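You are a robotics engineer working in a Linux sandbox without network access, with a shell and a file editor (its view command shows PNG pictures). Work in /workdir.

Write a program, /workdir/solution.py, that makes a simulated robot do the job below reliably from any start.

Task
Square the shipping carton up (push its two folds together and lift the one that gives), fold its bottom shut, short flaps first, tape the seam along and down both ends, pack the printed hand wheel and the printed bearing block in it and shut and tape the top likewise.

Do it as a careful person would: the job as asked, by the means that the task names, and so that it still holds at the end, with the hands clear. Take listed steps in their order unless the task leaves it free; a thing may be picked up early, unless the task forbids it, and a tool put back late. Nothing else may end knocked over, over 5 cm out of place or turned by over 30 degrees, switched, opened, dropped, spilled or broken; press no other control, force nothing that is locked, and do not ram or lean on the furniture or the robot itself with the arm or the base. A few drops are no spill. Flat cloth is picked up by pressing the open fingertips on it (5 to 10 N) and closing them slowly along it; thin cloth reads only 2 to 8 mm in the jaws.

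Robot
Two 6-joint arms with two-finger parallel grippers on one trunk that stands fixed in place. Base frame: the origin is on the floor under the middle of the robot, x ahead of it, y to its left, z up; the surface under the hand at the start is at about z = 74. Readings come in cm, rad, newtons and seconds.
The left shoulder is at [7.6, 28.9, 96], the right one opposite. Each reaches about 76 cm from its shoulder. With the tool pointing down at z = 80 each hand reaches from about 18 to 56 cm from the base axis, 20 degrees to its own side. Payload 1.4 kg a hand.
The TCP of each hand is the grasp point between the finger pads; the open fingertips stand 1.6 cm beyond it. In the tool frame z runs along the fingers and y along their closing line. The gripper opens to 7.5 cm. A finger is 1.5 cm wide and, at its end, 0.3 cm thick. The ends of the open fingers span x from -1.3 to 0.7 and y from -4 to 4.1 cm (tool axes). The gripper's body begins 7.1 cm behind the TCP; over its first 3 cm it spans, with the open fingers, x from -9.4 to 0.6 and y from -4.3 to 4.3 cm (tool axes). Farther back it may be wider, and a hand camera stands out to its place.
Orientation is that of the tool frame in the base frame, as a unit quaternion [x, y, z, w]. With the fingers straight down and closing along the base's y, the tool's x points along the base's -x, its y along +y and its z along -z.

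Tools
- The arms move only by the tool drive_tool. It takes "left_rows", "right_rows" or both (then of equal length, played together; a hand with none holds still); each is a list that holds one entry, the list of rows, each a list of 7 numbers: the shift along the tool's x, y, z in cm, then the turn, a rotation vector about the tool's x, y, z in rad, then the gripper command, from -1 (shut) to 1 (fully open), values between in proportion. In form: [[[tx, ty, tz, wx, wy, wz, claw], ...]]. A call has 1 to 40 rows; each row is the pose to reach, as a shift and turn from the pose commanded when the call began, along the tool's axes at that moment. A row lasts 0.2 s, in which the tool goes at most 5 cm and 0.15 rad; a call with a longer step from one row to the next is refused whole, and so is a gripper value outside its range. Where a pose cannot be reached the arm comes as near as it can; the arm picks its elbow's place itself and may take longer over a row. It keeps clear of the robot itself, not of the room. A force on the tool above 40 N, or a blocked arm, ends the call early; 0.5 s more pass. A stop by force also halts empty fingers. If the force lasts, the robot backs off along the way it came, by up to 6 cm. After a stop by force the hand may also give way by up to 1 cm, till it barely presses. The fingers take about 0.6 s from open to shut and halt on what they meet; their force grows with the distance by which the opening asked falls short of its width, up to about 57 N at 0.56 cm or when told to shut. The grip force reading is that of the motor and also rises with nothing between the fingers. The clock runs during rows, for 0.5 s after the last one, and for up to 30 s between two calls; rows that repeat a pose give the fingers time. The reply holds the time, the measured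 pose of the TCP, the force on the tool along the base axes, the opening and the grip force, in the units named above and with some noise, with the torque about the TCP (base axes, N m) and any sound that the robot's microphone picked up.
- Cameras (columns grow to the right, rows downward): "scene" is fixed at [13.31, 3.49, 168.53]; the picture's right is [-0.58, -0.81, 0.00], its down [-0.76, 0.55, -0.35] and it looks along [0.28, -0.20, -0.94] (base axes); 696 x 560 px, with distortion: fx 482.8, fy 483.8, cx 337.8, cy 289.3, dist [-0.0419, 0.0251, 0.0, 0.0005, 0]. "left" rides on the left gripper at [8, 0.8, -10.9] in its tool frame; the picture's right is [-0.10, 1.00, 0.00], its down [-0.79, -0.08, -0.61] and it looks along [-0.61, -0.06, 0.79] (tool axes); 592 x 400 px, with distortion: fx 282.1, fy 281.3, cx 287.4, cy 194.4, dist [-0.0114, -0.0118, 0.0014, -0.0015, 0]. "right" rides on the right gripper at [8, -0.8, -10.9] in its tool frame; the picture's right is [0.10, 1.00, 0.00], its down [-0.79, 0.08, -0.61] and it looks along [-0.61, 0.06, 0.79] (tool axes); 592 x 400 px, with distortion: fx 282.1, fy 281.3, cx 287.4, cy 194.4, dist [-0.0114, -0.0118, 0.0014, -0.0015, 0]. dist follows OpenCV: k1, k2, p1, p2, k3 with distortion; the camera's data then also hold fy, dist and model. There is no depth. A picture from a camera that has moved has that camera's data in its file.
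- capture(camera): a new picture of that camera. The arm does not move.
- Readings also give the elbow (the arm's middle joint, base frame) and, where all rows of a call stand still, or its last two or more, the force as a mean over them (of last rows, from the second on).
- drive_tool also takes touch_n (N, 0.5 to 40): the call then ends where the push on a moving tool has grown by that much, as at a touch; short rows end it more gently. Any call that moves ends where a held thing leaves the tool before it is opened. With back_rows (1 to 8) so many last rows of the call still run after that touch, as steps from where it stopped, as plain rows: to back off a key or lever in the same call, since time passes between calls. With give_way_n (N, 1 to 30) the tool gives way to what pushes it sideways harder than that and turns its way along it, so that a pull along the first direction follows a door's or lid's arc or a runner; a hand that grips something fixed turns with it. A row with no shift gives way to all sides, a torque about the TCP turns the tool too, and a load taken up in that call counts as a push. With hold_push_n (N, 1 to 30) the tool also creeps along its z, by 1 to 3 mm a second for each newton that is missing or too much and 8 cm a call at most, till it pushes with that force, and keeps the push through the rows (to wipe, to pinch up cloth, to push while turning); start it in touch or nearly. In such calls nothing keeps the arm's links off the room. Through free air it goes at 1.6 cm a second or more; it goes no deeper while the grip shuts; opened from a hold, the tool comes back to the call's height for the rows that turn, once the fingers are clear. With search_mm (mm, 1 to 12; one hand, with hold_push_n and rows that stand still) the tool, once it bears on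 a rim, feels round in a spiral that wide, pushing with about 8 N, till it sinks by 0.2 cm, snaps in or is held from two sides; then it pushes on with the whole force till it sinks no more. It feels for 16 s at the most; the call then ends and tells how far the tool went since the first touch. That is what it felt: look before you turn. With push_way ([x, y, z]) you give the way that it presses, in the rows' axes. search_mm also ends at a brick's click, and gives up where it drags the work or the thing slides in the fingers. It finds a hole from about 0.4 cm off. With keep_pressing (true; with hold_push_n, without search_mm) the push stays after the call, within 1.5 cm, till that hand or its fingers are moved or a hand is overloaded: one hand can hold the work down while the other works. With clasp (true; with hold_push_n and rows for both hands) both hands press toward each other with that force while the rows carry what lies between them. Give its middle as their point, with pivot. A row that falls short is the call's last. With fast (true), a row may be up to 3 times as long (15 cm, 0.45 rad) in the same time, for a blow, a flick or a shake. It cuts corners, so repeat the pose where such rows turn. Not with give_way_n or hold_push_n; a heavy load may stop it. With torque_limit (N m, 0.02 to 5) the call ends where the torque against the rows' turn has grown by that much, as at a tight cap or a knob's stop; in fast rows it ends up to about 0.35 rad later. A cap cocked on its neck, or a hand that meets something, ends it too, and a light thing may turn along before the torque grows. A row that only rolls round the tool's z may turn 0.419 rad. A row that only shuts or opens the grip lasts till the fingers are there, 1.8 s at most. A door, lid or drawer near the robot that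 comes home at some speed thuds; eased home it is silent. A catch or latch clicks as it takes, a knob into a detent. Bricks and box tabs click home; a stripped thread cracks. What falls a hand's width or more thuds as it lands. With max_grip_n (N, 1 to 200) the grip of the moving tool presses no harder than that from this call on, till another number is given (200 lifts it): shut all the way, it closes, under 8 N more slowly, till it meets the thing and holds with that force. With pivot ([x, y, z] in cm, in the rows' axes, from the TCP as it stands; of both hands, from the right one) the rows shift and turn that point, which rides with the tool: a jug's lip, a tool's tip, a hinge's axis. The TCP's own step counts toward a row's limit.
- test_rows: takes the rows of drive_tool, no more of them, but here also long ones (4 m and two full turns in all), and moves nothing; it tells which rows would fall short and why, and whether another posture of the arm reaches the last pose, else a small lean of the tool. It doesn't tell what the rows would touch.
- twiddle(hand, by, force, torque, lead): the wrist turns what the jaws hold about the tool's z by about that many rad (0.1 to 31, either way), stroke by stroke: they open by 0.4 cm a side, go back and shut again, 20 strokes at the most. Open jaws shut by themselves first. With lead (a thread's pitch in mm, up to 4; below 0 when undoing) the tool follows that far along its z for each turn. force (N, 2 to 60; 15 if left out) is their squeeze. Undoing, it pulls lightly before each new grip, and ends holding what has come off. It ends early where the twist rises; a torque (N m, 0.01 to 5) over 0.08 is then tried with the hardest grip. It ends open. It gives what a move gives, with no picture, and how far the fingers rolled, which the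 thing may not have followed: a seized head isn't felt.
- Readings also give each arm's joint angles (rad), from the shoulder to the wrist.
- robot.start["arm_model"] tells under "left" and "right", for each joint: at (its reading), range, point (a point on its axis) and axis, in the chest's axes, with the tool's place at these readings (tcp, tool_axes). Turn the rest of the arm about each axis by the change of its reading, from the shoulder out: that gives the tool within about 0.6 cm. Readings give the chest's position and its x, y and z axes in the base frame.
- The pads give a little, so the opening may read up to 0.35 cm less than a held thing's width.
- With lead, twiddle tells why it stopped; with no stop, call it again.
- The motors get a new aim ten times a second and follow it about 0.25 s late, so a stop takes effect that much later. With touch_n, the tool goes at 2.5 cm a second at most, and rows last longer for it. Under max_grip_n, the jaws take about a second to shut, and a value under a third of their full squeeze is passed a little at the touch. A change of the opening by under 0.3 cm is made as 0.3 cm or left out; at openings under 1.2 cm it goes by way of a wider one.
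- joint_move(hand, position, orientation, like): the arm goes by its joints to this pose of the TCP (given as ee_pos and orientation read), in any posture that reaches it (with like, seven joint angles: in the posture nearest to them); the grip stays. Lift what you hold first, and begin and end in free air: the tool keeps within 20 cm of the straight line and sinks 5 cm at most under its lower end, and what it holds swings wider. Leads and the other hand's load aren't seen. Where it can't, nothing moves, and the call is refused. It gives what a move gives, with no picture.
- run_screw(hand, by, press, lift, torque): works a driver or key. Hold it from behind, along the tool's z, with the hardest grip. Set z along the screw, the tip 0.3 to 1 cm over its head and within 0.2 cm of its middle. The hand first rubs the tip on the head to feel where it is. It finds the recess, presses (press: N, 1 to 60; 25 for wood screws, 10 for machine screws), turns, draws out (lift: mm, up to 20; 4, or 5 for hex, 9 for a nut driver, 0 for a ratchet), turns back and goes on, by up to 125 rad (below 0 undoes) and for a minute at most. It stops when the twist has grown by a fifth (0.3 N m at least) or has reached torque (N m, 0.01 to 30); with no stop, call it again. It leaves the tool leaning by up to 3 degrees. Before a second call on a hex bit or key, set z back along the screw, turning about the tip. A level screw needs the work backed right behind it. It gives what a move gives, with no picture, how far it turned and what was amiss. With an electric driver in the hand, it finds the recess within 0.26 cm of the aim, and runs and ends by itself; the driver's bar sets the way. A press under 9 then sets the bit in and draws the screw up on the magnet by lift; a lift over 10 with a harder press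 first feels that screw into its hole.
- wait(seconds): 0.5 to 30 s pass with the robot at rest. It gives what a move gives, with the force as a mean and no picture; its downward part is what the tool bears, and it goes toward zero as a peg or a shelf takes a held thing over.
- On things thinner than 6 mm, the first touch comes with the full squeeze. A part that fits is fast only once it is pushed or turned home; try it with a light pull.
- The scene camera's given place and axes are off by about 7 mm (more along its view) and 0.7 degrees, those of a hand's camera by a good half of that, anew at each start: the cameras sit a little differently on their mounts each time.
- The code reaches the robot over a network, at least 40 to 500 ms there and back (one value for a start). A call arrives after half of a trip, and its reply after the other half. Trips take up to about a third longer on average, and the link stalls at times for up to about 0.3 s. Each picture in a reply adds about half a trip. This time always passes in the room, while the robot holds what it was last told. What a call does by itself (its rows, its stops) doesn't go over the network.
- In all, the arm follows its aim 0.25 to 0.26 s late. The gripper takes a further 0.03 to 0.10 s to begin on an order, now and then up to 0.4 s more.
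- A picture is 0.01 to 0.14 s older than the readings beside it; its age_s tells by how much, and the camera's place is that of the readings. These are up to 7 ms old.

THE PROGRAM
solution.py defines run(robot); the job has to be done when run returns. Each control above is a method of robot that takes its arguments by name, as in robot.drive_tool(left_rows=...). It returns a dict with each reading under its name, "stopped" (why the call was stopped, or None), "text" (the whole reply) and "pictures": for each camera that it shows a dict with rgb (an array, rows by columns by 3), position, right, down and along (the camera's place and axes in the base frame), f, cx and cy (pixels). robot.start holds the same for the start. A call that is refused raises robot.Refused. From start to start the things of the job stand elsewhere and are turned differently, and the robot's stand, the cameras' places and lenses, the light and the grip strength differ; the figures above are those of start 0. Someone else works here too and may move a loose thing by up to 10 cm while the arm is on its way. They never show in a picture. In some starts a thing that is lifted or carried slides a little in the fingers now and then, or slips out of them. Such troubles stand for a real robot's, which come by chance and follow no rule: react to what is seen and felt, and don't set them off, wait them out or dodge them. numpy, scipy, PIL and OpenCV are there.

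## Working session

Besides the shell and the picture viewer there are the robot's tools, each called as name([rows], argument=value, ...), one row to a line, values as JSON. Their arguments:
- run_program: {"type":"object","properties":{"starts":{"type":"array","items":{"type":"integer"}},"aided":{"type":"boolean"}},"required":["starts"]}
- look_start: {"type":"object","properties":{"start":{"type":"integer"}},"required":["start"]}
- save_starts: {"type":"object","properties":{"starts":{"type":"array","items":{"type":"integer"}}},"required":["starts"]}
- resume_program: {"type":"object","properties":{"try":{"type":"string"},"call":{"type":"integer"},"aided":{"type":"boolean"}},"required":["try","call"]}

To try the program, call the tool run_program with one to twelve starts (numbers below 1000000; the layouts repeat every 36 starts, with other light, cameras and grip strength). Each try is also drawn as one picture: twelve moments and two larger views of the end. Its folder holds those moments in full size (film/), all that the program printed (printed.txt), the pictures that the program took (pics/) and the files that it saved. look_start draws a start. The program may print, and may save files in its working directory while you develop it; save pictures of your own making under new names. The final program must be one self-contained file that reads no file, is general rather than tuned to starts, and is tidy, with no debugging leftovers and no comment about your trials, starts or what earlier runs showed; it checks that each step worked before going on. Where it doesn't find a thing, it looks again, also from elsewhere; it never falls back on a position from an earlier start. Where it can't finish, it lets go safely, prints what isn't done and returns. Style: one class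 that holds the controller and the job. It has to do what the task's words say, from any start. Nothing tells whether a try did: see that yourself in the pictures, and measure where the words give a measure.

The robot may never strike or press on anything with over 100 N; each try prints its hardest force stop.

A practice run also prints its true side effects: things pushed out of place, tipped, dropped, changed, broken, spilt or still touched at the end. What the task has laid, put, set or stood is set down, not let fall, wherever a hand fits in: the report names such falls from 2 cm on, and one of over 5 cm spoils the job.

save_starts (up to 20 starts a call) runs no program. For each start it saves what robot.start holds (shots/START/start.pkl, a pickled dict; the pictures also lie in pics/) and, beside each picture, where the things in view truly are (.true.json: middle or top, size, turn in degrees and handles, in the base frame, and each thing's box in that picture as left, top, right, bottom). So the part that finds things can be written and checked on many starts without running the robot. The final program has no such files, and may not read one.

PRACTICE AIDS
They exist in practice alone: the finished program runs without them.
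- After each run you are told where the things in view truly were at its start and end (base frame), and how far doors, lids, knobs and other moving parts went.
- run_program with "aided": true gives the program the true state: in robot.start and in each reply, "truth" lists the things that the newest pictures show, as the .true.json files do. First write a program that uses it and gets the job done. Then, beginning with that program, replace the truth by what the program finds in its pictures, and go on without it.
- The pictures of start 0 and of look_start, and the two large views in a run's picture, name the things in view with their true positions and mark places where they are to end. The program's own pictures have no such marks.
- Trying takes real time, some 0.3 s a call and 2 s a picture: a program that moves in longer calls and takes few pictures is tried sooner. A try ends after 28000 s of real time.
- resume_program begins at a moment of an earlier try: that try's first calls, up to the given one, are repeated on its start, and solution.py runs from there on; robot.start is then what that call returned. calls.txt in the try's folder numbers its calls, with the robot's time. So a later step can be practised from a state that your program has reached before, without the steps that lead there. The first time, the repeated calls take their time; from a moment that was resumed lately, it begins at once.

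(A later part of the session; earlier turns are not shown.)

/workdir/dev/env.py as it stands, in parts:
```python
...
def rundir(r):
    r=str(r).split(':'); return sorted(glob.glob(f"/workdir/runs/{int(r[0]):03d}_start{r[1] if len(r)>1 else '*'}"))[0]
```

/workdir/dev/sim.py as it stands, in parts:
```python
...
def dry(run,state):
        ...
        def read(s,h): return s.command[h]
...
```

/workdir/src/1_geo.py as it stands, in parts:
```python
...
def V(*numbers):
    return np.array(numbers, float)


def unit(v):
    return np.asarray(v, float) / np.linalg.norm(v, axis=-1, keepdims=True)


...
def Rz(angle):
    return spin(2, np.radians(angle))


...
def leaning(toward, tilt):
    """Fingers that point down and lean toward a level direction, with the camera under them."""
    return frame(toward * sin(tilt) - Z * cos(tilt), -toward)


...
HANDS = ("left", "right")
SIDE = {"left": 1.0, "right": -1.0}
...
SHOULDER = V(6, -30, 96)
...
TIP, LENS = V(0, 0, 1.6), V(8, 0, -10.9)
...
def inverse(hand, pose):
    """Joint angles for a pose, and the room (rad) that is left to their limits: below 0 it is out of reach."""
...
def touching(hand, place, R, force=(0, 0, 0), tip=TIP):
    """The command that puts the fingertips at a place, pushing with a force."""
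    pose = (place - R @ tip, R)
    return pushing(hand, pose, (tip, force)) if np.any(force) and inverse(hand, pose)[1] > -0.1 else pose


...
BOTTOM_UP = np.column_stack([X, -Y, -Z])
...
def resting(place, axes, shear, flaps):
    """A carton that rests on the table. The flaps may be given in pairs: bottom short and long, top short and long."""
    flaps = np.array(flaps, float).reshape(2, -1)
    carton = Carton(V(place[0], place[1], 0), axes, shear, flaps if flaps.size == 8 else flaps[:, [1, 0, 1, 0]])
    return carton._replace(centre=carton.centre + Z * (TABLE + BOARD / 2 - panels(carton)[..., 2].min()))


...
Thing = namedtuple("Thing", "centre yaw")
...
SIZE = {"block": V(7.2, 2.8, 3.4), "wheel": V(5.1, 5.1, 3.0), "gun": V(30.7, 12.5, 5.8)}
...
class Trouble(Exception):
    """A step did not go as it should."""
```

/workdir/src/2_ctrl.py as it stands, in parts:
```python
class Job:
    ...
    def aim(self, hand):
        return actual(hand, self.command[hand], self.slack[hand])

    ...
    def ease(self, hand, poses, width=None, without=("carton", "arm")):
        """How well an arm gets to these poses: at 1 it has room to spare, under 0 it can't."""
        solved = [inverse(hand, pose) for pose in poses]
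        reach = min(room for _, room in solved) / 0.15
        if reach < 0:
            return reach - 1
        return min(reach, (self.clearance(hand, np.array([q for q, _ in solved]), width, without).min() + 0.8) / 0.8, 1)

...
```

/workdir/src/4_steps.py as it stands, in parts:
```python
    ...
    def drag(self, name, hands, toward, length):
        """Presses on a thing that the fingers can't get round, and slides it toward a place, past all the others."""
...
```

```bash
cd /workdir; cat src/4_steps.py
```

```text
    # ---------------------------------------------------------------- the wheel and the block

    @staticmethod
    def grasps(name, thing, most_tilt=50):
        """Poses from which to take a part, the most upright first. A far part may be taken short of its middle."""
        found = []
        turns = product((thing.yaw, thing.yaw + 180), (0, -20, 20), (0, 1.1, 2)) if name == "block" else product(
            range(-150, 151, 15), [0], (0, 0.9))
        for (yaw, skew, short), pitch, roll in product(turns, (0, 15, -15, 30, -30, 40, 44, 48), (0, 12, -12)):
            if np.hypot(pitch, roll) <= most_tilt:
                R = Rz(yaw + skew) @ Ry(-pitch) @ Rx(roll) @ DOWN
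                place = thing.centre + 0.8 * R[:, 2] - short * heading(yaw)
                place[2] = TABLE + 0.9 + abs(roll) / 20 - 0.2 * short
                cost = 6 * short ** 2 if name == "block" else 50 * short + abs(yaw) / 30
                found.append((cost + abs(pitch) + 2 * abs(roll) + abs(skew), (place - R @ TIP, R)))
        return [pose for _, pose in sorted(found, key=lambda grasp: grasp[0])]

    def best_grasp(self, name, then, most_tilt=50):
        """Ease, and the hand and pose (or None) for taking a part, such that then(hand, grip) finds a way on."""
        thing, best = self.things[name], (0, None)
        for pose, hand in product(self.grasps(name, thing, most_tilt), HANDS):
            if inverse(hand, pose)[1] > 0.02:
                ease = self.ease(hand, [pose, self.above(pose)], 7.5, (name, "arm"))
                ease *= 0.5 ** sum(by == hand and max(apart(pose, other) / V(3, 0.5)) < 1
                                   for by, other in self.failed_grasps)
                if ease > best[0]:
                    ease = min(ease, then(hand, self.in_hand(thing, pose))[0])
                best = top_rated(best, (ease, (hand, pose)))
                if ease >= 0.7:
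                    break
        return best

    @staticmethod
    def in_hand(thing, pose):
        """A thing's middle and axes in the tool's axes."""
        return pose[1].T @ (thing.centre - pose[0]), pose[1].T @ Rz(thing.yaw)

    def placing(self, hand, name, grip, spot):
        """Ease and pose for setting a part down at a spot."""
        middle, axes = grip
        radial = azimuth(spot - SHOULDER * V(1, -SIDE[hand], 1)) - azimuth(axes[1]) + 90
        options = []
        for off in (0, -25, 25, -50, 50):
            R = Rz(radial + off) @ axes.T
            down = (spot + 0.2 * Z - R @ middle, R)
            options.append((self.ease(hand, [down, self.above(down)], 7, (name, "arm")) - abs(off) / 500, down))
        return top_rated(options)

    @staticmethod
    def above(pose, height=6):
        return pose[0] + height * unit(Z - pose[1][:, 2]), pose[1]

    def pick(self, name, then, most_tilt=50):
        """Takes a part. Gives the hand and how it holds the part."""
        grasp = self.best_grasp(name, then, most_tilt)[1]
        if grasp is None:
            self.drag(name, HANDS, self.free_spot(name, [], HANDS)[0], 8)
            raise Trouble("the " + name + " was out of reach")
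        (hand, pose), planned = grasp, self.things[name]
        self.failed_grasps.append(grasp)
        self.give_room(hand)
        self.travel({hand: (*self.above(pose), 7.5)})
        thing = self.see_close(hand, name)
        turn = Rz(thing.yaw - planned.yaw)
        pose = (thing.centre + turn @ (pose[0] - planned.centre), turn @ pose[1])
        grip = self.take(hand, name, thing, pose, thing.centre)
        self.failed_grasps.pop()
        self.follow({hand: [self.above(pose, 3.2)]})
        return hand, grip

    def take(self, hand, name, thing, pose, spot):
        """Shuts the fingers on a part and gives how they hold it. After a trouble it is to be set down at the spot."""
        p, R = pose
        short = (thing.centre - p - R @ TIP)[:2] @ R[:2, 2]
        sink = np.clip(2.5 * short, 0, 0.9)  # a part is low at its rim, so there the fingers rest on the table
        self.follow({hand: [(*self.above(pose, 4), 7.5), (p - sink * Z, R)]}, speed=1.5)
        del self.things[name]
        if self.grip(0, hand, force=25) < 0.6:
            self.follow({hand: [(*pose, 7.5), self.above(pose)]})
            raise Trouble("the fingers missed the " + name)
        grip = self.in_hand(thing, pose)
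        self.load[hand] = np.array([[*grip[0], 1.2]])
        self.put_down[hand] = lambda: self.set_down(hand, name, grip, spot)
        return grip

    def drag(self, name, hands, toward, length):
        """Presses on a thing that the fingers can't get round, and slides it toward a place, past all the others."""
        thing = self.things[name]
        balls = thing_balls(name, thing)
        top = (balls[0, :3] if name == "gun" else thing.centre) + SIZE[name][2] / 2 * Z
        others = np.vstack([thing_balls(*other) for other in self.things.items() if other[0] != name] + [np.zeros(4)])

        def merit(way):
            swept = balls[:, :3] + length * V(0.4, 0.7, 1)[:, None, None] * way
            gaps = (np.linalg.norm(swept[..., None, :] - others[:, :3], axis=-1) - others[:, 3]).min(-1)
            room = (np.minimum(box_distance(swept, carton_box(self.carton)), gaps) - balls[:, 3]).min()
            return min(room / 2, 1) - np.linalg.norm(thing.centre + length * way - toward) / length

        def presses(way, hand, tilt, roll):
            R = leaning(unit((top - SHOULDER * V(1, -SIDE[hand], 1)) * V(1, 1, 0)), tilt) @ Rz(roll)
            pull = 3 * way - 5 * Z
            stops = [(-5 * unit(R[:, 2] - Z), 0 * Z), (0.8 * Z, 0 * Z), (-0.3 * Z, -5 * Z), (way - 0.3 * Z, pull),
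                     (length * way - 0.3 * Z, pull), (length * way + 0.3 * Z, 0 * Z), (length * way + 3 * Z, 0 * Z)]
            poses = [touching(hand, top + shift, R, force) for shift, force in stops]
            ease = self.ease(hand, poses, 0, (name, "arm"))
            return min(ease, 5 * ease) + merit(way) - tilt / 300, ease, hand, poses
        ways = sorted(map(heading, range(0, 360, 15)), key=merit)[-6:]
        leans = [*product((15, 28, 40, 50, 56), [0]), *product((60, 68), (90, -90))]
        _, ease, hand, poses = top_rated(presses(way, hand, *lean) for way, hand, lean in product(ways, hands, leans))
        if ease < 0:
            raise Trouble("the " + name + " is out of reach")
        self.give_room(hand)
        self.travel({hand: (*poses[0], 6)})
        shift = self.see_close(hand, name).centre - thing.centre
        del self.things[name]
        self.grip(0, hand)
        self.follow({hand: [(p + shift, R) for p, R in poses[1:-2]]}, speed=1, hold=2)
        self.follow({hand: [(p + shift, R) for p, R in poses[-2:]]}, speed=1.2, hold=0)

    def free_spot(self, name, outlines, hands):
        """The best place for a part outside these outlines and near to these hands, and how much better it is."""
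        spots = np.array([self.things[name].centre] + [
            (x, y, TABLE + SIZE[name][2] / 2) for x in np.arange(self.edge + 3.5, 62, 1)
            for y in np.arange(self.side - 3.5, -35, -1) if x < self.foot(y) - 4 or y > self.leaflet.centre[1] + 28])
        hulls = [cv2.convexHull(np.float32(outline[..., :2]).reshape(-1, 2))
                 for outline in outlines + [panels(self.carton)]]
        room = np.array([min(-cv2.pointPolygonTest(hull, tuple(spot[:2]), True) for hull in hulls) for spot in spots])
        room -= SIZE[name][0] / 2
        for ball in np.vstack([thing_balls(other, thing) for other, thing in self.things.items() if other != name]):
            room[1:] = np.minimum(room[1:], np.linalg.norm(spots[1:] - ball[:3], axis=1) - ball[3] - 3.5)
        far = sum(np.maximum(np.hypot(spots[:, 0] - 6, spots[:, 1] - 30 * SIDE[hand]) - 54, 0) for hand in hands)
        brink = np.maximum(5.5 - np.minimum(spots[:, 0] - self.edge, self.side - spots[:, 1]), 0)
        merit = np.minimum(room, 2.5) - 0.25 * (far + np.maximum(29 - spots[:, 0], 0)) - 0.3 * brink
        best = 1 + np.argmax((merit - 0.01 * np.linalg.norm(spots - spots[0], axis=1))[1:])
        return spots[best], merit[best] - merit[0]

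    def store(self, name, spot):
        hand, grip = self.pick(name, lambda hand, grip: self.placing(hand, name, grip, spot))
        self.set_down(hand, name, grip, spot)

    def set_down(self, hand, name, grip, spot):
        load, self.load[hand] = self.load[hand], None
        pose = self.placing(hand, name, grip, spot)[1]
        self.load[hand] = load
        self.travel({hand: self.above(pose, 3.2)}, speed=2)
        self.follow({hand: [pose]}, speed=1.2)
        self.let_go(hand, name)
        self.things[name] = Thing(spot, azimuth(pose[1] @ grip[1][:, 0]))
        self.follow({hand: [self.above(pose)]}, hold=0)

    def let_go(self, hand, name):
        if self.now[hand + "_width"] < 0.6:
            raise Trouble("the " + name + " slipped out")
        self.grip(min(self.now[hand + "_width"] + 1.6, 7.5), hand)
        self.load[hand] = None
        del self.put_down[hand]

    def clear_away(self, outlines, least_gain=1.3):
        """Moves the parts that lie within these outlines or far off."""
        for name in sorted(set(PARTS) & set(self.things), key=lambda part: -self.things[part].centre[0]):
            spot, gain = self.free_spot(name, outlines, ("left",))
            if gain > least_gain:
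                self.store(name, spot)

    def in_carton(self, pitch, height, aside=0.0, roll=0.0):
        """A pose in the open carton. Hand and camera just fit between its ends, so the pitch sets how far along."""
        place = self.carton.centre * V(1, 1, 0) + self.seam_axes() @ V(0.19 * pitch - 0.2, aside, TABLE + height)
        return place, self.seam_axes() @ Rx(roll) @ leaning(X, pitch)

    def way_in(self, pitch):
        pitch = min(pitch, 20)
        return [(self.in_carton(pitch, 22)[0], self.in_carton(pitch + 12, 22)[1]), self.in_carton(pitch, 13)]

    def enter(self, hand, over, inside):
        def leave():
            self.follow({hand: [inside, over[:2]] if self.tip(hand)[2] < inside[0][2] else [over[:2]]}, hold=0)
        self.travel({hand: over}, speed=3)
        self.check_carton()
        self.way_out[hand] = leave
        self.follow({hand: [inside]}, speed=1.5, hold=0)

    def packing(self, hand, name, grip, pitches=(0, 8, 15, 20)):
        """Ease and poses for setting a part on the carton's floor: the block by one wall, the wheel by the other."""
        (middle, axes), options = grip, []
        for pitch in pitches:
            place, R = self.in_carton(pitch, 2 * BOARD + 0.3, *((-3.2, -11) if name == "block" else (2.2, 11)))
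            poses = self.way_in(pitch) + [(place + (np.abs((R @ axes)[2]) @ SIZE[name] / 2 - (R @ middle)[2]) * Z, R)]
            level = np.degrees(np.arccos(min((poses[1][1] @ axes)[2, 2], 1)))
            options.append((self.ease(hand, poses, 3.0, ("carton", "arm", name)) - pitch / 200 - level / 150, poses))
        return top_rated(options)

    def pack(self, name):
        def then(hand, grip):
            return self.packing(hand, name, grip)
        place = self.pack_place()
        direct, spot = self.best_grasp(name, then, 33)[0], self.free_spot(name, [self.outline(place, 0)], HANDS)[0]
        if direct < min(0.5, self.best_grasp(name, lambda hand, grip: self.placing(hand, name, grip, spot))[0]):
            self.store(name, spot)
            if not self.stands_at(place, 0, 2):
                return self.turn(place, 0)
        elif direct <= 0 and box_distance(self.things[name].centre, carton_box(self.carton)) < 9:  # no room for a hand
            aside = self.rim() + 6 * unit((self.rim() - self.things[name].centre) * V(1, 1, 0))
            return self.turn(np.clip(aside, V(self.edge + 9, -22, 0), V(self.foot(aside[1]) - 13, self.side - 9, 0)), 0)
        hand, grip = self.pick(name, then, 33)
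        over, inside, down = then(hand, grip)[1]
        self.enter(hand, over, inside)
        self.lay_in(hand, name, [down])

    def lay_in(self, hand, name, way):
        self.follow({hand: way}, speed=1.2)
        if apart(self.reading(hand), way[-1])[0] > 2.5:
            raise Trouble("the " + name + " does not go into the carton")
        self.let_go(hand, name)
        self.packed.add(name)
        self.way_out.pop(hand)()
        self.find(name)

    def repack(self, name):
        """Takes up a part that has fallen into the carton and sets it in its place."""
        def grasp():
            along, aside, _ = (self.things[name].centre - self.carton.centre) @ self.seam_axes()
            pitch, aside = np.clip((along + 0.2) / 0.19, 0, 35), np.clip(aside, -3.3, 3.3)
            place, R = self.in_carton(pitch, 2 * BOARD + 0.5 + abs(aside) / 6 + TIP[2] * cos(pitch), aside, 3.6 * aside)
            return pitch, (place + np.clip(along, -1.5, 0) * heading(self.long_axis()), R)
        (pitch, pose), spot = grasp(), self.free_spot(name, [], HANDS)[0]
        over, inside = self.way_in(pitch)
        hand = max(HANDS[::-1], key=lambda hand: self.ease(hand, [over, inside, pose], 7.5, ("carton", "arm", name)))
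        self.give_room(hand)
        self.enter(hand, (*over, 6), inside)
        self.see_close(hand, name)
        pitch, pose = grasp()
        thing = Thing(V(*pose[0][:2], TABLE + 2 * BOARD + SIZE[name][2] / 2), self.long_axis())
        place, R = self.packing(hand, name, self.take(hand, name, thing, pose, spot), [pitch])[1][2]
        self.lay_in(hand, name, [self.above(pose, 4), (place + 4 * Z, R), (place, R)])

    def leave_fallen(self, name):
        print("Not done: the", name, "fell into the carton and could not be taken up and set down there.")
        del self.things[name]
        self.packed.add(name)

    # ---------------------------------------------------------------- the flat carton

    def plan_stands(self):
        """Chooses where the carton stands to be taped, bottom up and top up: a place and a yaw for each."""
        found, things, self.things = self.carton, self.things, {}
        self.load["right"] = self.gun_load(GUN_HOLD, GUN_GRIP)
        least = min(max(self.gun_pose(self.gun_home, DOWN)[0][1] + 29, -15), self.side - 12)
        for top in (False, True):
            def stand(x, y, yaw):
                self.carton = resting((x, y), Rz(yaw) @ (np.eye(3) if top else BOTTOM_UP), 90, (90, 90, 90 * top, 0))
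            options, best = [], (-99, None)
            for x, y, yaw in product(max(self.edge + 11.5, 39) + np.arange(0, 7, 1.5),
                                     np.arange(least, min(6, self.side - 11), 2), range(-40, -10, 3)):
                stand(x, y, yaw)
                q, reach = self.gun_joints(FAR_WAY + NEAR_WAY)
                room = self.clearance("right", q, 2.2, ("carton", "arm")).min()
                merit = min(room, 12 * reach - 1, 2) - (0.01 if top else 0.1) * y + 0.02 * yaw - 0.05 * x
                options.append((merit, x, y, yaw))
            for merit, x, y, yaw in sorted(options, reverse=True):
                if merit > best[0]:
< truncated lines 261-458 >
...xis(self, near=0):
        return near + wrap(azimuth(self.carton.axes[:, 0]) - near, 180)

    def rim(self):
        """The middle of the carton's upper end, level with the hinges of the long flaps."""
        return self.carton.centre + WALL * Z

    def top_is_up(self):
        return self.carton.axes[2, 2] > 0.5

    def flap(self, inward):
        """The angle of the upper flap that folds this way."""
        wall = np.argmax(np.array([Y, -X, -Y, X]) @ self.carton.axes.T @ inward)
        return self.carton.flaps[int(self.top_is_up()), wall]

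    def set_flaps(self, long, angle):
        flaps = self.carton.flaps.copy()
        flaps[int(self.top_is_up()), 1 - long::2] = angle
        self.carton = self.carton._replace(flaps=flaps)

    def stands_at(self, place, yaw, leeway=1.0):
        turned, off = abs(wrap(yaw - self.long_axis(), 180)), np.linalg.norm((place - self.rim())[:2])
        return turned < 4.5 * leeway and off < 1.8 * leeway

    def turn(self, place, yaw):
        """Takes the standing carton by a long flap and sets it at this place, with its long axis along this yaw."""
        start, options = self.rim(), []
        shift = (place - start) * V(1, 1, 0)
        least = wrap(yaw - self.long_axis(), 180)
        for twist, hand, wall, lean, tilt in product([least] + [least - np.sign(least) * 180] * int(abs(least) > 50),
                                                     HANDS[::-1], (1, -1), (1, -1), (25, 12, 38)):
            along = heading(self.long_axis())
            R = leaning(lean * along, tilt)
            bent = self.flap(wall * np.cross(along, Z))
            spot = wall * (SHORT - 3 * sin(bent)) * np.cross(Z, along) - 2 * lean * along + 6.2 * Z
            way = [(start + spot + 4.5 * Z - 2 * lean * along, R, 4.9), (start + spot, R, 4.9)]
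            way += [(start + f * shift + Rz(f * twist) @ spot + min(1, 8 * f, 8 - 8 * f) * Z, Rz(f * twist) @ R, 0)
                    for f in np.linspace(0.1, 1, 10)]
            way.append((way[-1][0] + 4.2 * Z - Rz(twist) @ along * 2 * lean, way[-1][1], 4.9))
            cost = abs(twist) / 1000 + abs(tilt - 25) / 200 + max(abs(bent) - 10, 0) / 8
            options.append((self.ease(hand, way, 4.9) - cost, hand, way, twist))
        _, hand, way, twist = top_rated(options)
        self.give_room(hand)
        self.travel({hand: way[0]})
        self.check_carton()
        self.follow({hand: way[1:2]}, speed=1.5)
        self.pinch(hand)
        self.follow({hand: way[2:-1]}, speed=1.5, turn=0.1, hold=2)
        self.grip(4.9, hand)
        self.follow({hand: way[-1:]}, speed=1.5, hold=0)
        self.carton = self.carton._replace(centre=self.carton.centre + shift, axes=Rz(twist) @ self.carton.axes)

    def twist(self):
        """Both hands take the short flaps, bend the walls past square for a time, and tuck the flaps in at square,
        with the pads of the outer fingers, which don't slip."""
        start, yaw, shear = self.rim(), self.long_axis(90), self.carton.shear
        shift = (self.square_place() - start) * V(1, 1, 0)
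        over = 140 if shear < 95 else 70
        stops = [(0, shear, 4.5, 6), (0, shear, 0, 6),
                 *[(f, shear + f * (over - shear), 0.5, 0) for f in np.linspace(0, 1, 6)],
                 (1, (over + 92) / 2, 0.5, 0), (1, 92, 0, 0)]
        tucks = [(0, 5.7, 0, 0), (15, 5.7, 3, 12), (30, 5.7, 8, 16), (45, 5.6, 14, 18), (60, 5.5, 20, 19),
                 (80, 5.3, 24, 21), (100, 5.1, 25, 22), (70, 5.3, 20, 5), (40, 5.7, 12, 0), (10, 9.5, 5, 0)]

        def grips(hand, tilt):
            poses, inward = [], -SIDE[hand] * Y
            for share, angle, lift, width in stops:
                turn = yaw + share * (90 - yaw) - 0.6 * max(angle - 92, 0)
                wall = heading(turn + angle - 180)
                hinge = start + share * shift + SIDE[hand] * LONG * heading(turn)
                poses.append((hinge + (5.8 + lift) * Z - (1 + lift / 2.5) * wall, leaning(wall, tilt), width))
            for angle, radius, bend, moment in tucks:
                place = start + shift - LONG * inward - 0.4 * Z + radius * (inward * sin(angle) + Z * cos(angle))
                R = Rx(-SIDE[hand] * bend) @ leaning(X, np.interp(angle, (20, 70), (tilt, 10)))
                force = (inward * cos(angle) - Z * sin(angle)) * moment / radius
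                poses.append((*touching(hand, place, R, force, V(0, SIDE[hand] * 1.9, 1.6)), 3.8))
            return poses
        ways = self.best_pair({hand: [grips(hand, tilt) for tilt in (20, 10, 30, 40)] for hand in HANDS}, 4.5)
        self.travel({hand: ways[hand][0] for hand in HANDS})
        self.check_carton()
        self.follow({hand: ways[hand][1:2] for hand in HANDS}, speed=1.5)
        self.pinch(*HANDS)
        self.follow({hand: ways[hand][2:8] for hand in HANDS}, speed=1.2, turn=0.1)
        for _ in range(2):
            self.wait(29 if shear < 70 else 8)
        self.follow({hand: ways[hand][8:10] for hand in HANDS}, speed=1.2, turn=0.1, hold=2)
        self.grip(3.8, *HANDS)
        self.carton = resting(start + shift, Rz(90) @ BOTTOM_UP, 90, (0, 0, 0, 0))
        self.follow({hand: ways[hand][10:14] for hand in HANDS}, speed=1, hold=0)
        self.jammed = self.tip("left")[1] - self.tip("right")[1] > 14.5
        if self.jammed:
            back = {hand: [way[9][:2], (way[9][0] + 4.5 * Z, way[9][1])] for hand, way in ways.items()}
            self.follow(back, speed=1, hold=0)
            raise Trouble("the short flaps don't fold")
        self.follow({hand: ways[hand][14:] for hand in HANDS}, speed=1, hold=0)
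        self.set_flaps(0, 50)

    def spread(self):
        """Bends the long flaps outward from within, one with each hand: leaning in, they bar the short ones."""
        along = heading(self.long_axis(90))

        def pushes(hand, far, tilt):
            out, R = SIDE[hand] * far * np.cross(along, Z), leaning(-SIDE[hand] * along, tilt)
            stops, hinge = [(28, 11, 0), (28, 6, 0), (0, 5.6, 0)], self.rim() + (SHORT - 0.3) * out
            return [(*touching(hand, hinge - 5.6 * sin(angle) * out + height * Z, R, force * out), 0)
                    for angle, height, force in stops + [(-10, 5.6, 3), (-20, 5.6, 4)] + stops[::-1]]
        ways = max((self.best_pair({hand: [pushes(hand, far, tilt) for tilt in (35, 45, 55)] for hand in HANDS}, 0)
                    for far in (1, -1)), key=lambda pair: min(self.ease(hand, pair[hand], 0) for hand in HANDS))
        self.travel({hand: ways[hand][0] for hand in HANDS})
        self.follow({hand: ways[hand][1:5] for hand in HANDS}, speed=1, hold=10)
        self.follow({hand: ways[hand][5:] for hand in HANDS}, speed=1.2, hold=0)
        self.jammed = False

    def inward(self, hand, long):
        """The way in which the flap on a hand's side folds."""
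        return -SIDE[hand] * heading(self.long_axis(0) + 90 if long else self.long_axis(90))

    def fold_way(self, hand, long, fresh=HANDS):
        """Ease, and stops in and out, for one hand to fold the flap on its side. Fresh creases are broken in turn,
        while the other hand backs the light carton: low on its own flap, where that won't give, or on the wall."""
        inward = self.inward(hand, long)
        hinge = self.rim() - inward * SHORT if long else self.rim() - inward * LONG - 0.4 * Z

        def on_flap(angle, radius, share, gap=0.3):
            normal = inward * cos(angle) - Z * sin(angle)
            tilt = 52 if long else np.interp(angle, (25, 75, 145), (50, 35, 23))
            return (hinge + radius * (inward * sin(angle) + Z * cos(angle)) - gap * normal, tilt,
                    normal * share * CREASE[long] / radius)

        def backing(depth, height, angle, radius, share, gap=0.3):
            return hinge + height * Z + (depth - gap) * inward, 50, inward * cos(angle) * share * CREASE[long] / radius
        clear = (0, 5.8, 0, 2.5)
        half = [clear, (0, 5.8, 0, 0.8), (14, 5.8, 1.1), (28, 5.9, 1.5), (42, 5.8, 1.5)]
        whole = half + [(57, 5.6, 1.3), (73, 5.3, 1.2), (90, 5, 1.2), (65, 5.3, 0.2), (35, 5.8, 0, 2.5)]
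        turns = [(pusher, whole, (0, -1.3)) for pusher in fresh]
        if len(fresh) == 2:
            turns[:1] = [("right", half, (0.3, 2.5)), ("left", whole, (0.9, 1.5))]
        way_in = [on_flap(*stop) if hand == pusher else backing(*back, *stop)
                  for pusher, stops, back in turns for stop in stops + [clear]] + [on_flap(10, 5.8, 0, 2.5)]
        if long:
            stops = [(45, 5.4, 0), (65, 5, 0.4), (90, 4.7, 1.2)]
            back = [(75, 4.8, 0.6), (60, 5, 0.3), (40, 5.3, 0), (20, 5.5, 0, 3)]
        else:
            sprung = self.flap(inward)
            last = (130 if self.top_is_up() else 145) + (sprung > 60) * np.clip(1.6 * (92 - sprung), -10, 20)
            stops = [(45, 5.6, 0), (75, 5, 0.6), (90, 4.5, 1.05), (105, 4.2, 1.15), (120, 4, 1.15), (last, 4, 1.25)]
            back = [(last - 10, 4, 0.4), (105, 4.3, 0.2), (90, 4.5, 0), (60, 5, 0), (30, 5.5, 0, 3)]
        options = []
        for skew in range(0, 41, 8):
            ways = [[(*touching(hand, place, Ry(-skew) @ leaning(inward, tilt), force), 1.5, place, force @ inward)
                     for place, tilt, force in way]
                    for way in (way_in + [on_flap(*stop) for stop in stops], [on_flap(*stop) for stop in back])]
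            options.append((self.ease(hand, ways[0] + ways[1], 1.5) - skew / 200, *ways))
        return top_rated(options)

    def fold(self, long):
        """Both hands fold a pair of flaps in from the sides, and hold them until the creases have set. Where they push
        against each other, the soft arms are driven on until the fingertips have got as far as they should."""
        fresh = [hand for hand in HANDS if self.flap(self.inward(hand, long)) < (35 if long else 20)]
        ways = {hand: self.fold_way(hand, long, fresh) for hand in HANDS}
        self.travel({hand: ways[hand][1][0] for hand in HANDS})
        self.check_carton()
        self.jammed = not long  # until the flaps are seen to have folded
        self.short_folds *= not long
        inward, trim, way = np.array([self.inward(hand, long) for hand in HANDS]), np.zeros(2), []
        for stops in zip(*[ways[hand][1][1:] for hand in HANDS]):
            steered = stops[0][4] > 2.5
            for _ in range(3 if steered else 1):
                way.append([(stop[0] + more * along, stop[1]) for stop, more, along in zip(stops, trim, inward)])
                if not steered:
                    trim = 0.4 * trim
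                    break
                self.follow(dict(zip(HANDS, zip(*way))), speed=1)
                if max(V(*self.now[hand + "_wrist_force"]) @ along for hand, along in zip(HANDS, inward)) < -21:
                    raise Trouble("the flaps jam")
                lag = V(*[(stop[3] - self.tip(hand)) @ along for hand, stop, along in zip(HANDS, stops, inward)])
                way, trim = [], np.clip(trim + 0.8 * lag, -1, 3)
                if lag.sum() < 1:
                    break
        self.follow(dict(zip(HANDS, zip(*way))), speed=1)
        self.wait(27 if long or self.top_is_up() else 4)
        self.follow({hand: ways[hand][2] for hand in HANDS}, speed=1.2, hold=0)
        self.set_flaps(long, 53 if long else 90)
        self.short_folds += not long

    def clasp(self, stops):
        """Clasps the long walls with the pads of the outer fingers, and gives each hand's poses from there on. A stop
        is the share of the way, the place between the pads, the carton's yaw, the gap to its walls and the force."""
        def poses(hand, pitches):
            for share, place, yaw, gap, force in stops:
                outward = SIDE[hand] * heading(90 + yaw)
                R = Rz(yaw) @ Ry(-np.interp(share, (0, 0.6, 1), pitches)) @ Rx(-SIDE[hand] * 33) @ DOWN
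                pad = place + outward * (SHORT + BOARD / 2 + gap)
                yield *touching(hand, pad, R, -force * outward, V(0, SIDE[hand] * 3.75, 1.6)), 7.5
        choices = list(product((30, 40, 15), (0, 12, 25), (10, 25, 35)))
        ways = self.best_pair({hand: [list(poses(hand, pitches)) for pitches in choices] for hand in HANDS}, 7.5)
        self.travel({hand: ways[hand][0] for hand in HANDS})
        self.check_carton()
        self.follow({hand: ways[hand][1:3] for hand in HANDS}, speed=0.8)
        return {hand: ways[hand][3:] for hand in HANDS}

    def shove(self, place, yaw):
        """Slides the carton to a place and a yaw when its long flaps are folded."""
        shift, twist = (place - self.rim()) * V(1, 1, 0), wrap(yaw - self.long_axis(), 180)
        stops = [(0, 3, 0, 7), (0, 1, 0, 0), *[(f, 0, 5, 0) for f in np.linspace(0, 1, 7)], (1, 1, 0, 0), (1, 3, 0, 7)]
        turns = [self.long_axis() + twist * stop[0] for stop in stops]
        ways = self.clasp([(share, self.rim() + share * shift - 2 * heading(turn) + (lift - 1.9) * Z, turn, gap, force)
                           for turn, (share, gap, force, lift) in zip(turns, stops)])
        self.follow(ways, speed=1, hold=0)
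        self.carton = self.carton._replace(centre=self.carton.centre + shift, axes=Rz(twist) @ self.carton.axes)

    def tip_over(self):
        """Clasps the carton at its near upper corners. Lifted there, it swings its far lower edge back; then it is
        rolled over that edge onto its far wall."""
        self.set_flaps(0, 90)
        self.set_flaps(1, 90)
        carton, yaw, tall = self.carton, self.long_axis(), WALL + FLAP
        edge = np.clip(self.edge + 17, 44, self.foot(carton.centre[1] + V(-8, 8)).min() - 12) - tall
        corner, stops = carton.axes.T @ (Rz(yaw) @ V(2.1 - LONG, 0, WALL - 1.9)), []
        for share, gap, force, lift in [
                (0, 3, 0, 3), (0, 1, 0, 0), (0, 0, 5, 0), *[(f, 0, 5, 0.5 + 3 * f) for f in np.linspace(0.1, 0.6, 6)],
                *[(f, 0, 5, 0) for f in np.linspace(0.6, 1, 5)], (1, 0, 5, -1.3), (1, 1, 0, -1), (1, 3, 0, 3)]:
            turn = yaw * max(1 - share / 0.6, 0)
            x = np.interp(share, (0, 0.6, 1), (carton.centre[0] + LONG, edge - 2, edge))
            x += tall * sin(90 * share) - LONG * cos(90 * share)
            axes = Rz(turn) @ Ry(90 * share) @ Rz(-yaw) @ carton.axes
            tipped = resting((x, carton.centre[1]), axes, 90, carton.flaps)
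            stops.append((share, tipped.centre + tipped.axes @ corner + lift * Z, turn, gap, force))
        ways = self.clasp(stops)
        self.follow({hand: ways[hand][:6] for hand in HANDS}, speed=1, hold=3)
        self.follow({hand: ways[hand][6:-2] for hand in HANDS}, speed=1)
        self.follow({hand: ways[hand][-2:] for hand in HANDS}, speed=0.8, hold=0)
        self.carton = tipped

    def square_place(self):
        x, y, _ = np.minimum(self.stands[False][0], 45)
        return V(x, min(y, max(self.side - 24, x - 55)), 0)

    def pack_place(self):
        return V(np.clip(self.edge + 10.5, 39.5, 45), min(self.stands[False][0][1], max(self.side - 22, -10), -5), 0)
```

```bash
cd /workdir; cat > /tmp/t9.py <<'EOF'
exec(open('/workdir/dev/sim.py').read())
j0=lambda:dry('128:348',int(re.search(r'STEP 1 .* call (\d+)',open(rundir('128:348')+'/log.txt').read())[1]))
j=j0(); print(j.carton.centre, j.things.keys(), j.leaflet.centre)
for c in (V(68.2,-.7,75.7),V(71.4,3.9,75.7),V(73.6,3.5,75.7)):
  for hand in HANDS:
    top=c+SIZE['block'][2]/2*Z
    out=[]
    for tilt,roll in [*product((15, 28, 40, 50, 56), [0]), *product((60, 68,75), (90, -90))]:
        R = leaning(unit((top - SHOULDER * V(1, -SIDE[hand], 1)) * V(1, 1, 0)), tilt) @ Rz(roll)
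        p=touching(hand,top,R,-5*Z)
        p0=touching(hand,top-5*unit(R[:,2]-Z),R,0*Z)
        j.things.pop('block',None)
        out.append((tilt,roll,round(inverse(hand,p)[1],2),round(inverse(hand,p0)[1],2),round(j.ease(hand,[p0,p],0,('block','arm')),2),round(j.ease(hand,[p0,p],0,('block','arm','carton')),2)))
    print(c,hand,out)
EOF
python3 /tmp/t9.py; sed -n '/def swivel_gun/,/^    def [a-z_]*(self.*):$/p' src/5_tape.py | head -60; cat dev/x80.py; cat dev/x78.py
```

```text
[ 53.1 -23.3  74.4] dict_keys(['block', 'wheel', 'gun']) [ 76.7 -25.6  74. ]
[68.2 -0.7 75.7] left [(15, 0, np.float64(-1.38), np.float64(-1.39), np.float64(-10.24), np.float64(-10.24)), (28, 0, np.float64(-0.79), np.float64(-0.74), np.float64(-6.27), np.float64(-6.27)), (40, 0, np.float64(-0.28), np.float64(-0.16), np.float64(-2.85), np.float64(-2.85)), (50, 0, np.float64(0.11), np.float64(0.28), np.float64(0.72), np.float64(0.72)), (56, 0, np.float64(0.31), np.float64(0.52), np.float64(0.63), np.float64(0.63)), (60, 90, np.float64(0.55), np.float64(0.53), np.float64(0.01), np.float64(0.01)), (60, -90, np.float64(0.55), np.float64(0.53), np.float64(0.01), np.float64(0.01)), (68, 90, np.float64(0.54), np.float64(0.52), np.float64(-0.61), np.float64(-0.61)), (68, -90, np.float64(0.54), np.float64(0.52), np.float64(-0.61), np.float64(-0.61)), (75, 90, np.float64(0.53), np.float64(0.51), np.float64(-1.24), np.float64(-1.24)), (75, -90, np.float64(0.53), np.float64(0.51), np.float64(-1.24), np.float64(-1.24))]
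[68.2 -0.7 75.7] right [(15, 0, np.float64(-1.32), np.float64(-1.33), np.float64(-9.84), np.float64(-9.84)), (28, 0, np.float64(-0.73), np.float64(-0.68), np.float64(-5.87), np.float64(-5.87)), (40, 0, np.float64(-0.22), np.float64(-0.1), np.float64(-2.44), np.float64(-2.44)), (50, 0, np.float64(0.17), np.float64(0.34), 1, 1), (56, 0, np.float64(0.37), np.float64(0.58), 1, 1), (60, 90, np.float64(0.55), np.float64(0.53), np.float64(0.03), np.float64(0.03)), (60, -90, np.float64(0.55), np.float64(0.53), np.float64(0.03), np.float64(0.03)), (68, 90, np.float64(0.54), np.float64(0.52), np.float64(-0.66), np.float64(-0.59)), (68, -90, np.float64(0.54), np.float64(0.52), np.float64(-0.59), np.float64(-0.59)), (75, 90, np.float64(0.53), np.float64(0.51), np.float64(-2.33), np.float64(-1.22)), (75, -90, np.float64(0.53), np.float64(0.51), np.float64(-1.22), np.float64(-1.22))]
[71.4  3.9 75.7] left [(15, 0, np.float64(-1.48), np.float64(-1.49), np.float64(-10.93), np.float64(-10.93)), (28, 0, np.float64(-0.9), np.float64(-0.84), np.float64(-6.97), np.float64(-6.97)), (40, 0, np.float64(-0.38), np.float64(-0.27), np.float64(-3.55), np.float64(-3.55)), (50, 0, np.float64(0.0), np.float64(0.18), np.float64(0.0), np.float64(0.0)), (56, 0, np.float64(0.2), np.float64(0.42), np.float64(-0.55), np.float64(-0.55)), (60, 90, np.float64(0.49), np.float64(0.53), np.float64(-0.04), np.float64(-0.04)), (60, -90, np.float64(0.49), np.float64(0.53), np.float64(-0.04), np.float64(-0.04)), (68, 90, np.float64(0.54), np.float64(0.52), np.float64(-0.66), np.float64(-0.66)), (68, -90, np.float64(0.54), np.float64(0.52), np.float64(-0.66), np.float64(-0.66)), (75, 90, np.float64(0.53), np.float64(0.51), np.float64(-1.28), np.float64(-1.28)), (75, -90, np.float64(0.53), np.float64(0.51), np.float64(-1.28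), np.float64(-1.28))]
[71.4  3.9 75.7] right [(15, 0, np.float64(-1.8), np.float64(-1.81), np.float64(-13.06), np.float64(-13.06)), (28, 0, np.float64(-1.22), np.float64(-1.16), np.float64(-9.12), np.float64(-9.12)), (40, 0, np.float64(-0.71), np.float64(-0.59), np.float64(-5.71), np.float64(-5.71)), (50, 0, np.float64(-0.32), np.float64(-0.14), np.float64(-3.17), np.float64(-3.17)), (56, 0, np.float64(-0.13), np.float64(0.1), np.float64(-1.84), np.float64(-1.84)), (60, 90, np.float64(0.17), np.float64(0.45), np.float64(-0.17), np.float64(-0.17)), (60, -90, np.float64(0.17), np.float64(0.45), np.float64(-0.17), np.float64(-0.17)), (68, 90, np.float64(0.28), np.float64(0.52), np.float64(-0.84), np.float64(-0.79)), (68, -90, np.float64(0.28), np.float64(0.52), np.float64(-0.79), np.float64(-0.79)), (75, 90, np.float64(0.31), np.float64(0.51), np.float64(-2.31), np.float64(-1.41)), (75, -90, np.float64(0.31), np.float64(0.51), np.float64(-1.41), np.float64(-1.41))]
[73.6  3.5 75.7] left [(15, 0, np.float64(-1.7), np.float64(-1.71), np.float64(-12.37), np.float64(-12.37)), (28, 0, np.float64(-1.11), np.float64(-1.06), np.float64(-8.42), np.float64(-8.42)), (40, 0, np.float64(-0.6), np.float64(-0.48), np.float64(-5.01), np.float64(-5.01)), (50, 0, np.float64(-0.22), np.float64(-0.04), np.float64(-2.46), np.float64(-2.46)), (56, 0, np.float64(0.0), np.float64(0.2), np.float64(0.0), np.float64(0.0)), (60, 90, np.float64(0.28), np.float64(0.53), np.float64(-0.12), np.float64(-0.12)), (60, -90, np.float64(0.28), np.float64(0.53), np.float64(-0.12), np.float64(-0.12)), (68, 90, np.float64(0.38), np.float64(0.52), np.float64(-0.75), np.float64(-0.75)), (68, -90, np.float64(0.38), np.float64(0.52), np.float64(-0.75), np.float64(-0.75)), (75, 90, np.float64(0.41), np.float64(0.51),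 np.float64(-1.36), np.float64(-1.36)), (75, -90, np.float64(0.41), np.float64(0.51), np.float64(-1.36), np.float64(-1.36))]
[73.6  3.5 75.7] right [(15, 0, np.float64(-1.98), np.float64(-1.98), np.float64(-14.23), np.float64(-14.23)), (28, 0, np.float64(-1.4), np.float64(-1.34), np.float64(-10.31), np.float64(-10.31)), (40, 0, np.float64(-0.88), np.float64(-0.76), np.float64(-6.89), np.float64(-6.89)), (50, 0, np.float64(-0.5), np.float64(-0.32), np.float64(-4.35), np.float64(-4.35)), (56, 0, np.float64(-0.3), np.float64(-0.08), np.float64(-3.02), np.float64(-3.02)), (60, 90, np.float64(0.0), np.float64(0.27), np.float64(-0.23), np.float64(-0.23)), (60, -90, np.float64(0.0), np.float64(0.27), np.float64(-0.23), np.float64(-0.23)), (68, 90, np.float64(0.1), np.float64(0.43), np.float64(-0.87), np.float64(-0.87)), (68, -90, np.float64(0.1), np.float64(0.43), np.float64(-0.87), np.float64(-0.87)), (75, 90, np.float64(0.14), np.float64(0.51), np.float64(-1.7), np.float64(-1.48)), (75, -90, np.float64(0.14), np.float64(0.51), np.float64(-1.48), np.float64(-1.48))]
    def swivel_gun(self, goal):
        """Takes the gun by its handle and lays it at the goal, or where it can be taken anew to get there."""
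        gun, options = self.things["gun"], []
        for (flip, pitch), roll, back, place in product(
                chain(product([0], (0, 12, 24, 36)), product([180], (0, 12, -12, -24))), (0, -10, -20), (0, 2.5),
                [goal] + self.gun_places()[::4]):
            hold, grip = Rx(roll) @ Ry(-pitch) @ DOWN @ Rz(flip), GUN_GRIP - back * X
            poses = [self.gun_pose(thing, hold, grip) for thing in (gun, place)]
            ease = self.ease("right", poses + [self.above(pose, 8) for pose in poses], 5.2, ("gun", "arm"))
            detour = flip / 600 + (place is not goal) * (0.7 + abs(place.yaw - goal.yaw) / 300)
            merit = min(ease, 5 * ease) - abs(pitch) / 200 - back / 10 + roll / 50 - detour
            options.append((merit, ease, hold, grip, place))
        _, ease, hold, grip, goal = top_rated(options)
        if ease < -1:
            return self.drag("gun", ["right"], V(self.edge + 18, self.gun_home.centre[1] + 6, gun.centre[2]), 12)
        gun = self.take_gun(hold, grip)
        first, last = (self.gun_pose(place, hold, grip) for place in (gun, goal))
        if abs(first[0][1] - last[0][1]) > 12 or not -25 < wrap(gun.yaw) < 90:
            self.lift_gun(hold, grip)
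            return self.bring_gun(goal, hold, grip)
        self.follow({"right": [self.carrying((p + 2 * Z, R), hold, grip) for p, R in
                               (first, between(first, last, 0.5), last)]}, speed=1.2, turn=0.09, hold=0)
        self.set_gun_down(goal, hold, grip)

    def gun_places(self):
class Stage(Dev):
    """every far part counts as out of reach once, after being pushed a little farther out"""
    def next_step(s):
        step=super().next_step()
        if step and step[0]=="open the flat carton" and not s.tries["staged"]:
            s.tries["staged"]=1; n=max(PARTS,key=lambda n:s.things[n].centre[0]); s.far=n
            def stage():
                t=s.things[n]; r=min(np.hypot(t.centre[0]-6,t.centre[1]-y) for y in (30,-30))
                s.drag(n,HANDS,t.centre+30*X,float(np.clip(70.5-r,1.5,14)))
            return "stage",stage,1
        return step
    def best_grasp(s,name,then,most_tilt=50):
        if name==s.far and not s.tries["forced"]: s.tries["forced"]=1; print("grasp would be",round(super().best_grasp(name,then,most_tilt)[0],2)); return 0,None
        return super().best_grasp(name,then,most_tilt)
    def drag(s,name,hands,toward,length):
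        t=s.things[name]; print("drag",name,t.centre,round(t.yaw),"toward",toward,length,"call",s.robot.n); super().drag(name,hands,toward,length)
        u=s.true_thing(name); print("   now",u and (u.centre,u.yaw),[round(np.degrees(np.arccos(-s.aim(h)[1][2,2]))) for h in HANDS])
class Far(Dev):
    def next_step(s):
        step=super().next_step()
        if step and step[0] in ("lay the gun ready","tape the bottom") and not s.tries["staged"]:
            s.tries["staged"]=1
            def stage():
                goal=Thing(V(55,-42,76.9),[140,175,-150][int(abs(s.eye[0])*1000)%3])
                for _ in range(3):
                    g=s.things["gun"]
                    if abs(wrap(g.yaw-goal.yaw))<15: break
                    mid=Thing(V(48,-42,76.9),100 if goal.yaw>0 else -70)
                    s.swivel_gun(mid if _==0 else goal); s.see_carton(); s.find_missing()
                print("laid",s.things["gun"])
                s.drag_gun(V(90,-30,76.9)); s.see_carton(); s.find_missing()
            return "stage",stage,1
        return step
    def drag_gun(s,t):
        print("drag from",s.things["gun"].centre,round(s.things["gun"].yaw),"call",s.robot.n); super().drag_gun(t)
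    def find(s,name):
        super().find(name)
        if name=="gun": t=s.things[name]; u=s.true_thing(name); print("gun found",t.centre,round(t.yaw),"true",u and u.centre,u and u.yaw)
```

```bash
cd /workdir; sed -n '/def ease/,/^    def travel/p' src/2_ctrl.py | head -80; sed -n '/def clearance/,/^    def ease/p' src/2_ctrl.py | head -50
```

```text
    def ease(self, hand, poses, width=None, without=("carton", "arm")):
        """How well an arm gets to these poses: at 1 it has room to spare, under 0 it can't."""
        solved = [inverse(hand, pose) for pose in poses]
        reach = min(room for _, room in solved) / 0.15
        if reach < 0:
            return reach - 1
        return min(reach, (self.clearance(hand, np.array([q for q, _ in solved]), width, without).min() + 0.8) / 0.8, 1)

    def best_pair(self, options, width):
        """Of several ways for each hand, the two that the arms can best go at the same time."""
        rated = [[(self.ease(hand, way, width), way,
                   arm_balls(hand, [inverse(hand, pose)[0] for pose in way], width)[0][:, :16])
                  for way in options[hand]] for hand in HANDS]

        def merit(pair):
            (ease, _, left), (other_ease, _, right) = pair
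            room = (np.linalg.norm(left[:, :, None] - right[:, None], axis=-1) - RADII[:16, None] - RADII[:16]).min()
            return 2 * min(ease, other_ease, room / 2 - 0.5) + 0.1 * (ease + other_ease)
        return {hand: way for hand, (_, way, _) in zip(HANDS, max(product(*rated), key=merit))}

    def give_room(self, hand):
        """Takes the other arm out of this one's way."""
        other = OTHER[hand]
        if SIDE[other] * self.aim(other)[0][1] < 35:
            self.travel({other: (V(30, 48 * SIDE[other], 97), Rz(35 * SIDE[other]) @ DOWN)})

    def withdraw(self, hand):
        """Draws a hand straight back from what it touches. Fingers leave the way they point, or upward."""
        if hand in self.way_out:
            self.way_out.pop(hand)()
        if self.clearance(hand, self.joints(hand)) > 3:
            return
        p, R = self.reading(hand)
        self.follow({hand: [(p, R)]}, hold=0)
        if self.load[hand] is None and self.now[hand + "_grasp_force"] > 5 and self.now[hand + "_width"] > 0.1:
            self.grip(4, hand)
        ways = [unit(up * Z - R[:, 2]) for up in (0, 0.5, 1, 3)]
        if self.load[hand] is not None and len(self.load[hand]) > 1:
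            ways = [Z] + [unit(heading(angle) + up * Z) for angle in range(0, 360, 45) for up in (0.2, 1)]
        options = []
        for way, length in product(ways, (4, 8, 12, 17)):
            solved = [inverse(hand, (p + share * length * way, R)) for share in (0.3, 0.6, 1)]
            if min(reach for _, reach in solved) > 0:
                room = np.minimum(self.clearance(hand, np.array([q for q, _ in solved])), 3.5)
                options.append((room @ (0.1, 0.1, 1) - length / 30, (p + length * way, R)))
        if options:
            self.follow({hand: [top_rated(options)[1]]}, speed=1.2)

    def clearance(self, hand, q, width=None, without=(), other=None):
        """Room between an arm at these joint angles and everything else; other is the other arm's joint angles."""
        middles, radii = arm_balls(hand, q, self.width[hand] if width is None else width, self.load[hand])
        x, y, z = np.moveaxis(middles, -1, 0)
        room = [np.where(x > self.edge - radii, z - TABLE, 99),
                np.max([(self.foot(y) - x) * cos(LEAN) + (z - TABLE) * sin(LEAN), z - 101,
                        y - self.leaflet.centre[1] - 22], 0),
                np.where(np.arange(len(radii)) < 4, 99, box_distance(middles, TRUNK)),
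                np.linalg.norm(middles[..., :2] - POST, axis=-1) - POST_RADIUS]
        if self.carton and "carton" not in without:
            room.append(box_distance(middles, carton_box(self.carton)))
        balls = [thing_balls(name, thing) for name, thing in self.things.items() if name not in without]
        for ball in balls:
            room.append((np.linalg.norm(middles[..., None, :] - ball[:, :3], axis=-1) - ball[:, 3]).min(-1))
        if "arm" not in without:
            second = OTHER[hand]
            there, sizes = arm_balls(second, self.joints(second) if other is None else other, self.width[second],
                                     self.load[second])
            room.append((np.linalg.norm(middles[..., None, :] - there[..., None, :, :], axis=-1) - sizes).min(-1) - 1)
        body = np.linalg.norm(middles[..., None, 12:, :] - middles[..., :6, None, :], axis=-1) - radii[:6, None]
        stretch = (x[..., 10] - 6) * np.cos(q[..., 0]) - (SIDE[hand] * y[..., 10] - 30) * np.sin(q[..., 0])
        return np.min([(np.min(room, 0) - radii).min(-1), (body - radii[12:]).min((-1, -2)) + 1.5, stretch - 8], 0)

    def route(self, hand, start, goal, other):
        """Closely spaced joint angles from start to goal: a straight line, bowed to keep clear of everything."""
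        ends = self.clearance(hand, np.array([start, goal]), other=other) - 0.2

        def path(bows, step):
            share = np.linspace(0, 1, int(np.abs(goal - start).max() / step) + 8)[:, None]
            return start + share * (goal - start) + np.sin(np.pi * share * V(1, 2)) @ np.reshape(bows, (-1, 2, 6))

        def lack(q, margin, growth):
            need = np.min([room + growth * np.abs(q - end).max(-1) for room, end in zip(ends, (start, goal))], 0)
            beyond = np.maximum(LOW + 0.01 - q, q - HIGH + 0.01).max(-1)
            short = np.minimum(need, margin) - self.clearance(hand, q, other=other)
            return np.maximum(short, 0) + 30 * np.maximum(beyond, 0)

        def cost(bows):
            q = path(bows, 0.12)
            middles = arm_balls(hand, q, self.width[hand], self.load[hand])[0][..., 12:, :]
            length = np.linalg.norm(np.diff(middles, axis=1), axis=-1).sum(1).mean(-1)
            return length + 0.5 * middles[..., -1, 2].max(1) + 8 * (lack(q, 3, 15) ** 2).sum(1)

        def slope(bows):
            costs = cost(bows + np.vstack([np.zeros(12), 0.005 * np.eye(12)]))
            return costs[0], (costs[1:] - costs[0]) / 0.005
        if lack(path(np.zeros(12), 0.04), 3, 15).max() < 0.3:
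            return path(np.zeros(12), 0.04)[0]
        for spread, margin in ((0, 2), (0.2, 2), (0.35, 1.2), (0.5, 1.2), (0.35, 0.3), (0.7, 0.3), (0.7, 0)):
            tries = self.random.normal(0, spread, (60 if spread else 1, 12)) * np.repeat((1, 0.4), 6)
```

```bash
cd /workdir; python3 - <<'EOF'
exec(open('dev/ed.py').read())
s=open('src/4_steps.py').read()
s=s.replace("""leans = [*product((15, 28, 40, 50, 56), [0]), *product((60, 68), (90, -90))]""","""leans = [*product((15, 28, 40, 50, 55), [0]), (60, 90), (60, -90)]""")
s=s.replace("""        if ease < 0:
            raise Trouble("the " + name + " is out of reach")""","""        if ease < -0.4:
            raise Trouble("the " + name + " is out of reach")""")
open('src/4_steps.py','w').write(s)
EOF
cat >> /tmp/t8.py <<'EOF'
for c,yaw in ((V(63.3,-30.5,76.9),147),(V(65.4,-39.8,76.9),172)):
    j=j0(); j.failed_grasps=[]; j.see_close=lambda h,n:j.things[n]; j.settle=lambda h:None
    j.carton=resting((43,-2),Rz(-20)@BOTTOM_UP,90,(90,90,0,0)); j.gun_home=j.things['gun']
    j.things['gun']=Thing(c,yaw); t=time.time(); to=V(j.edge+18,j.gun_home.centre[1]+6,76.9)
    try: j.drag('gun',['right'],to,12); h=list(j.log[-1])[0]; p,R=j.aim(h); print(c,to,h,p+R@TIP,round(np.degrees(np.arccos(-R[2,2]))),time.time()-t)
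    except Trouble as e: print(c,e)
EOF
python3 /tmp/t8.py; python3 dev/build.py exp=x80 cls=Stage stop=stand_the_carton
```

```text
[68.2 -0.7 75.7] [48.8  1.8 75.7] right [62.5  5.  80.4] 50 0.13107800483703613
[69.9 -0.4 75.7] [48.8  1.8 75.7] right [65.9  6.5 80.4] 55 0.12585043907165527
[71.4  3.9 75.7] the block is out of reach
[73.6  3.5 75.7] the block is out of reach
[75.   3.5 75.7] the block is out of reach
[ 63.3 -30.5  76.9] [ 52.2 -48.   76.9] right [ 53.9 -39.6  82.8] 28 0.08357071876525879
[ 65.4 -39.8  76.9] [ 52.2 -48.   76.9] right [ 51.3 -46.   82.8] 28 0.07919478416442871
```

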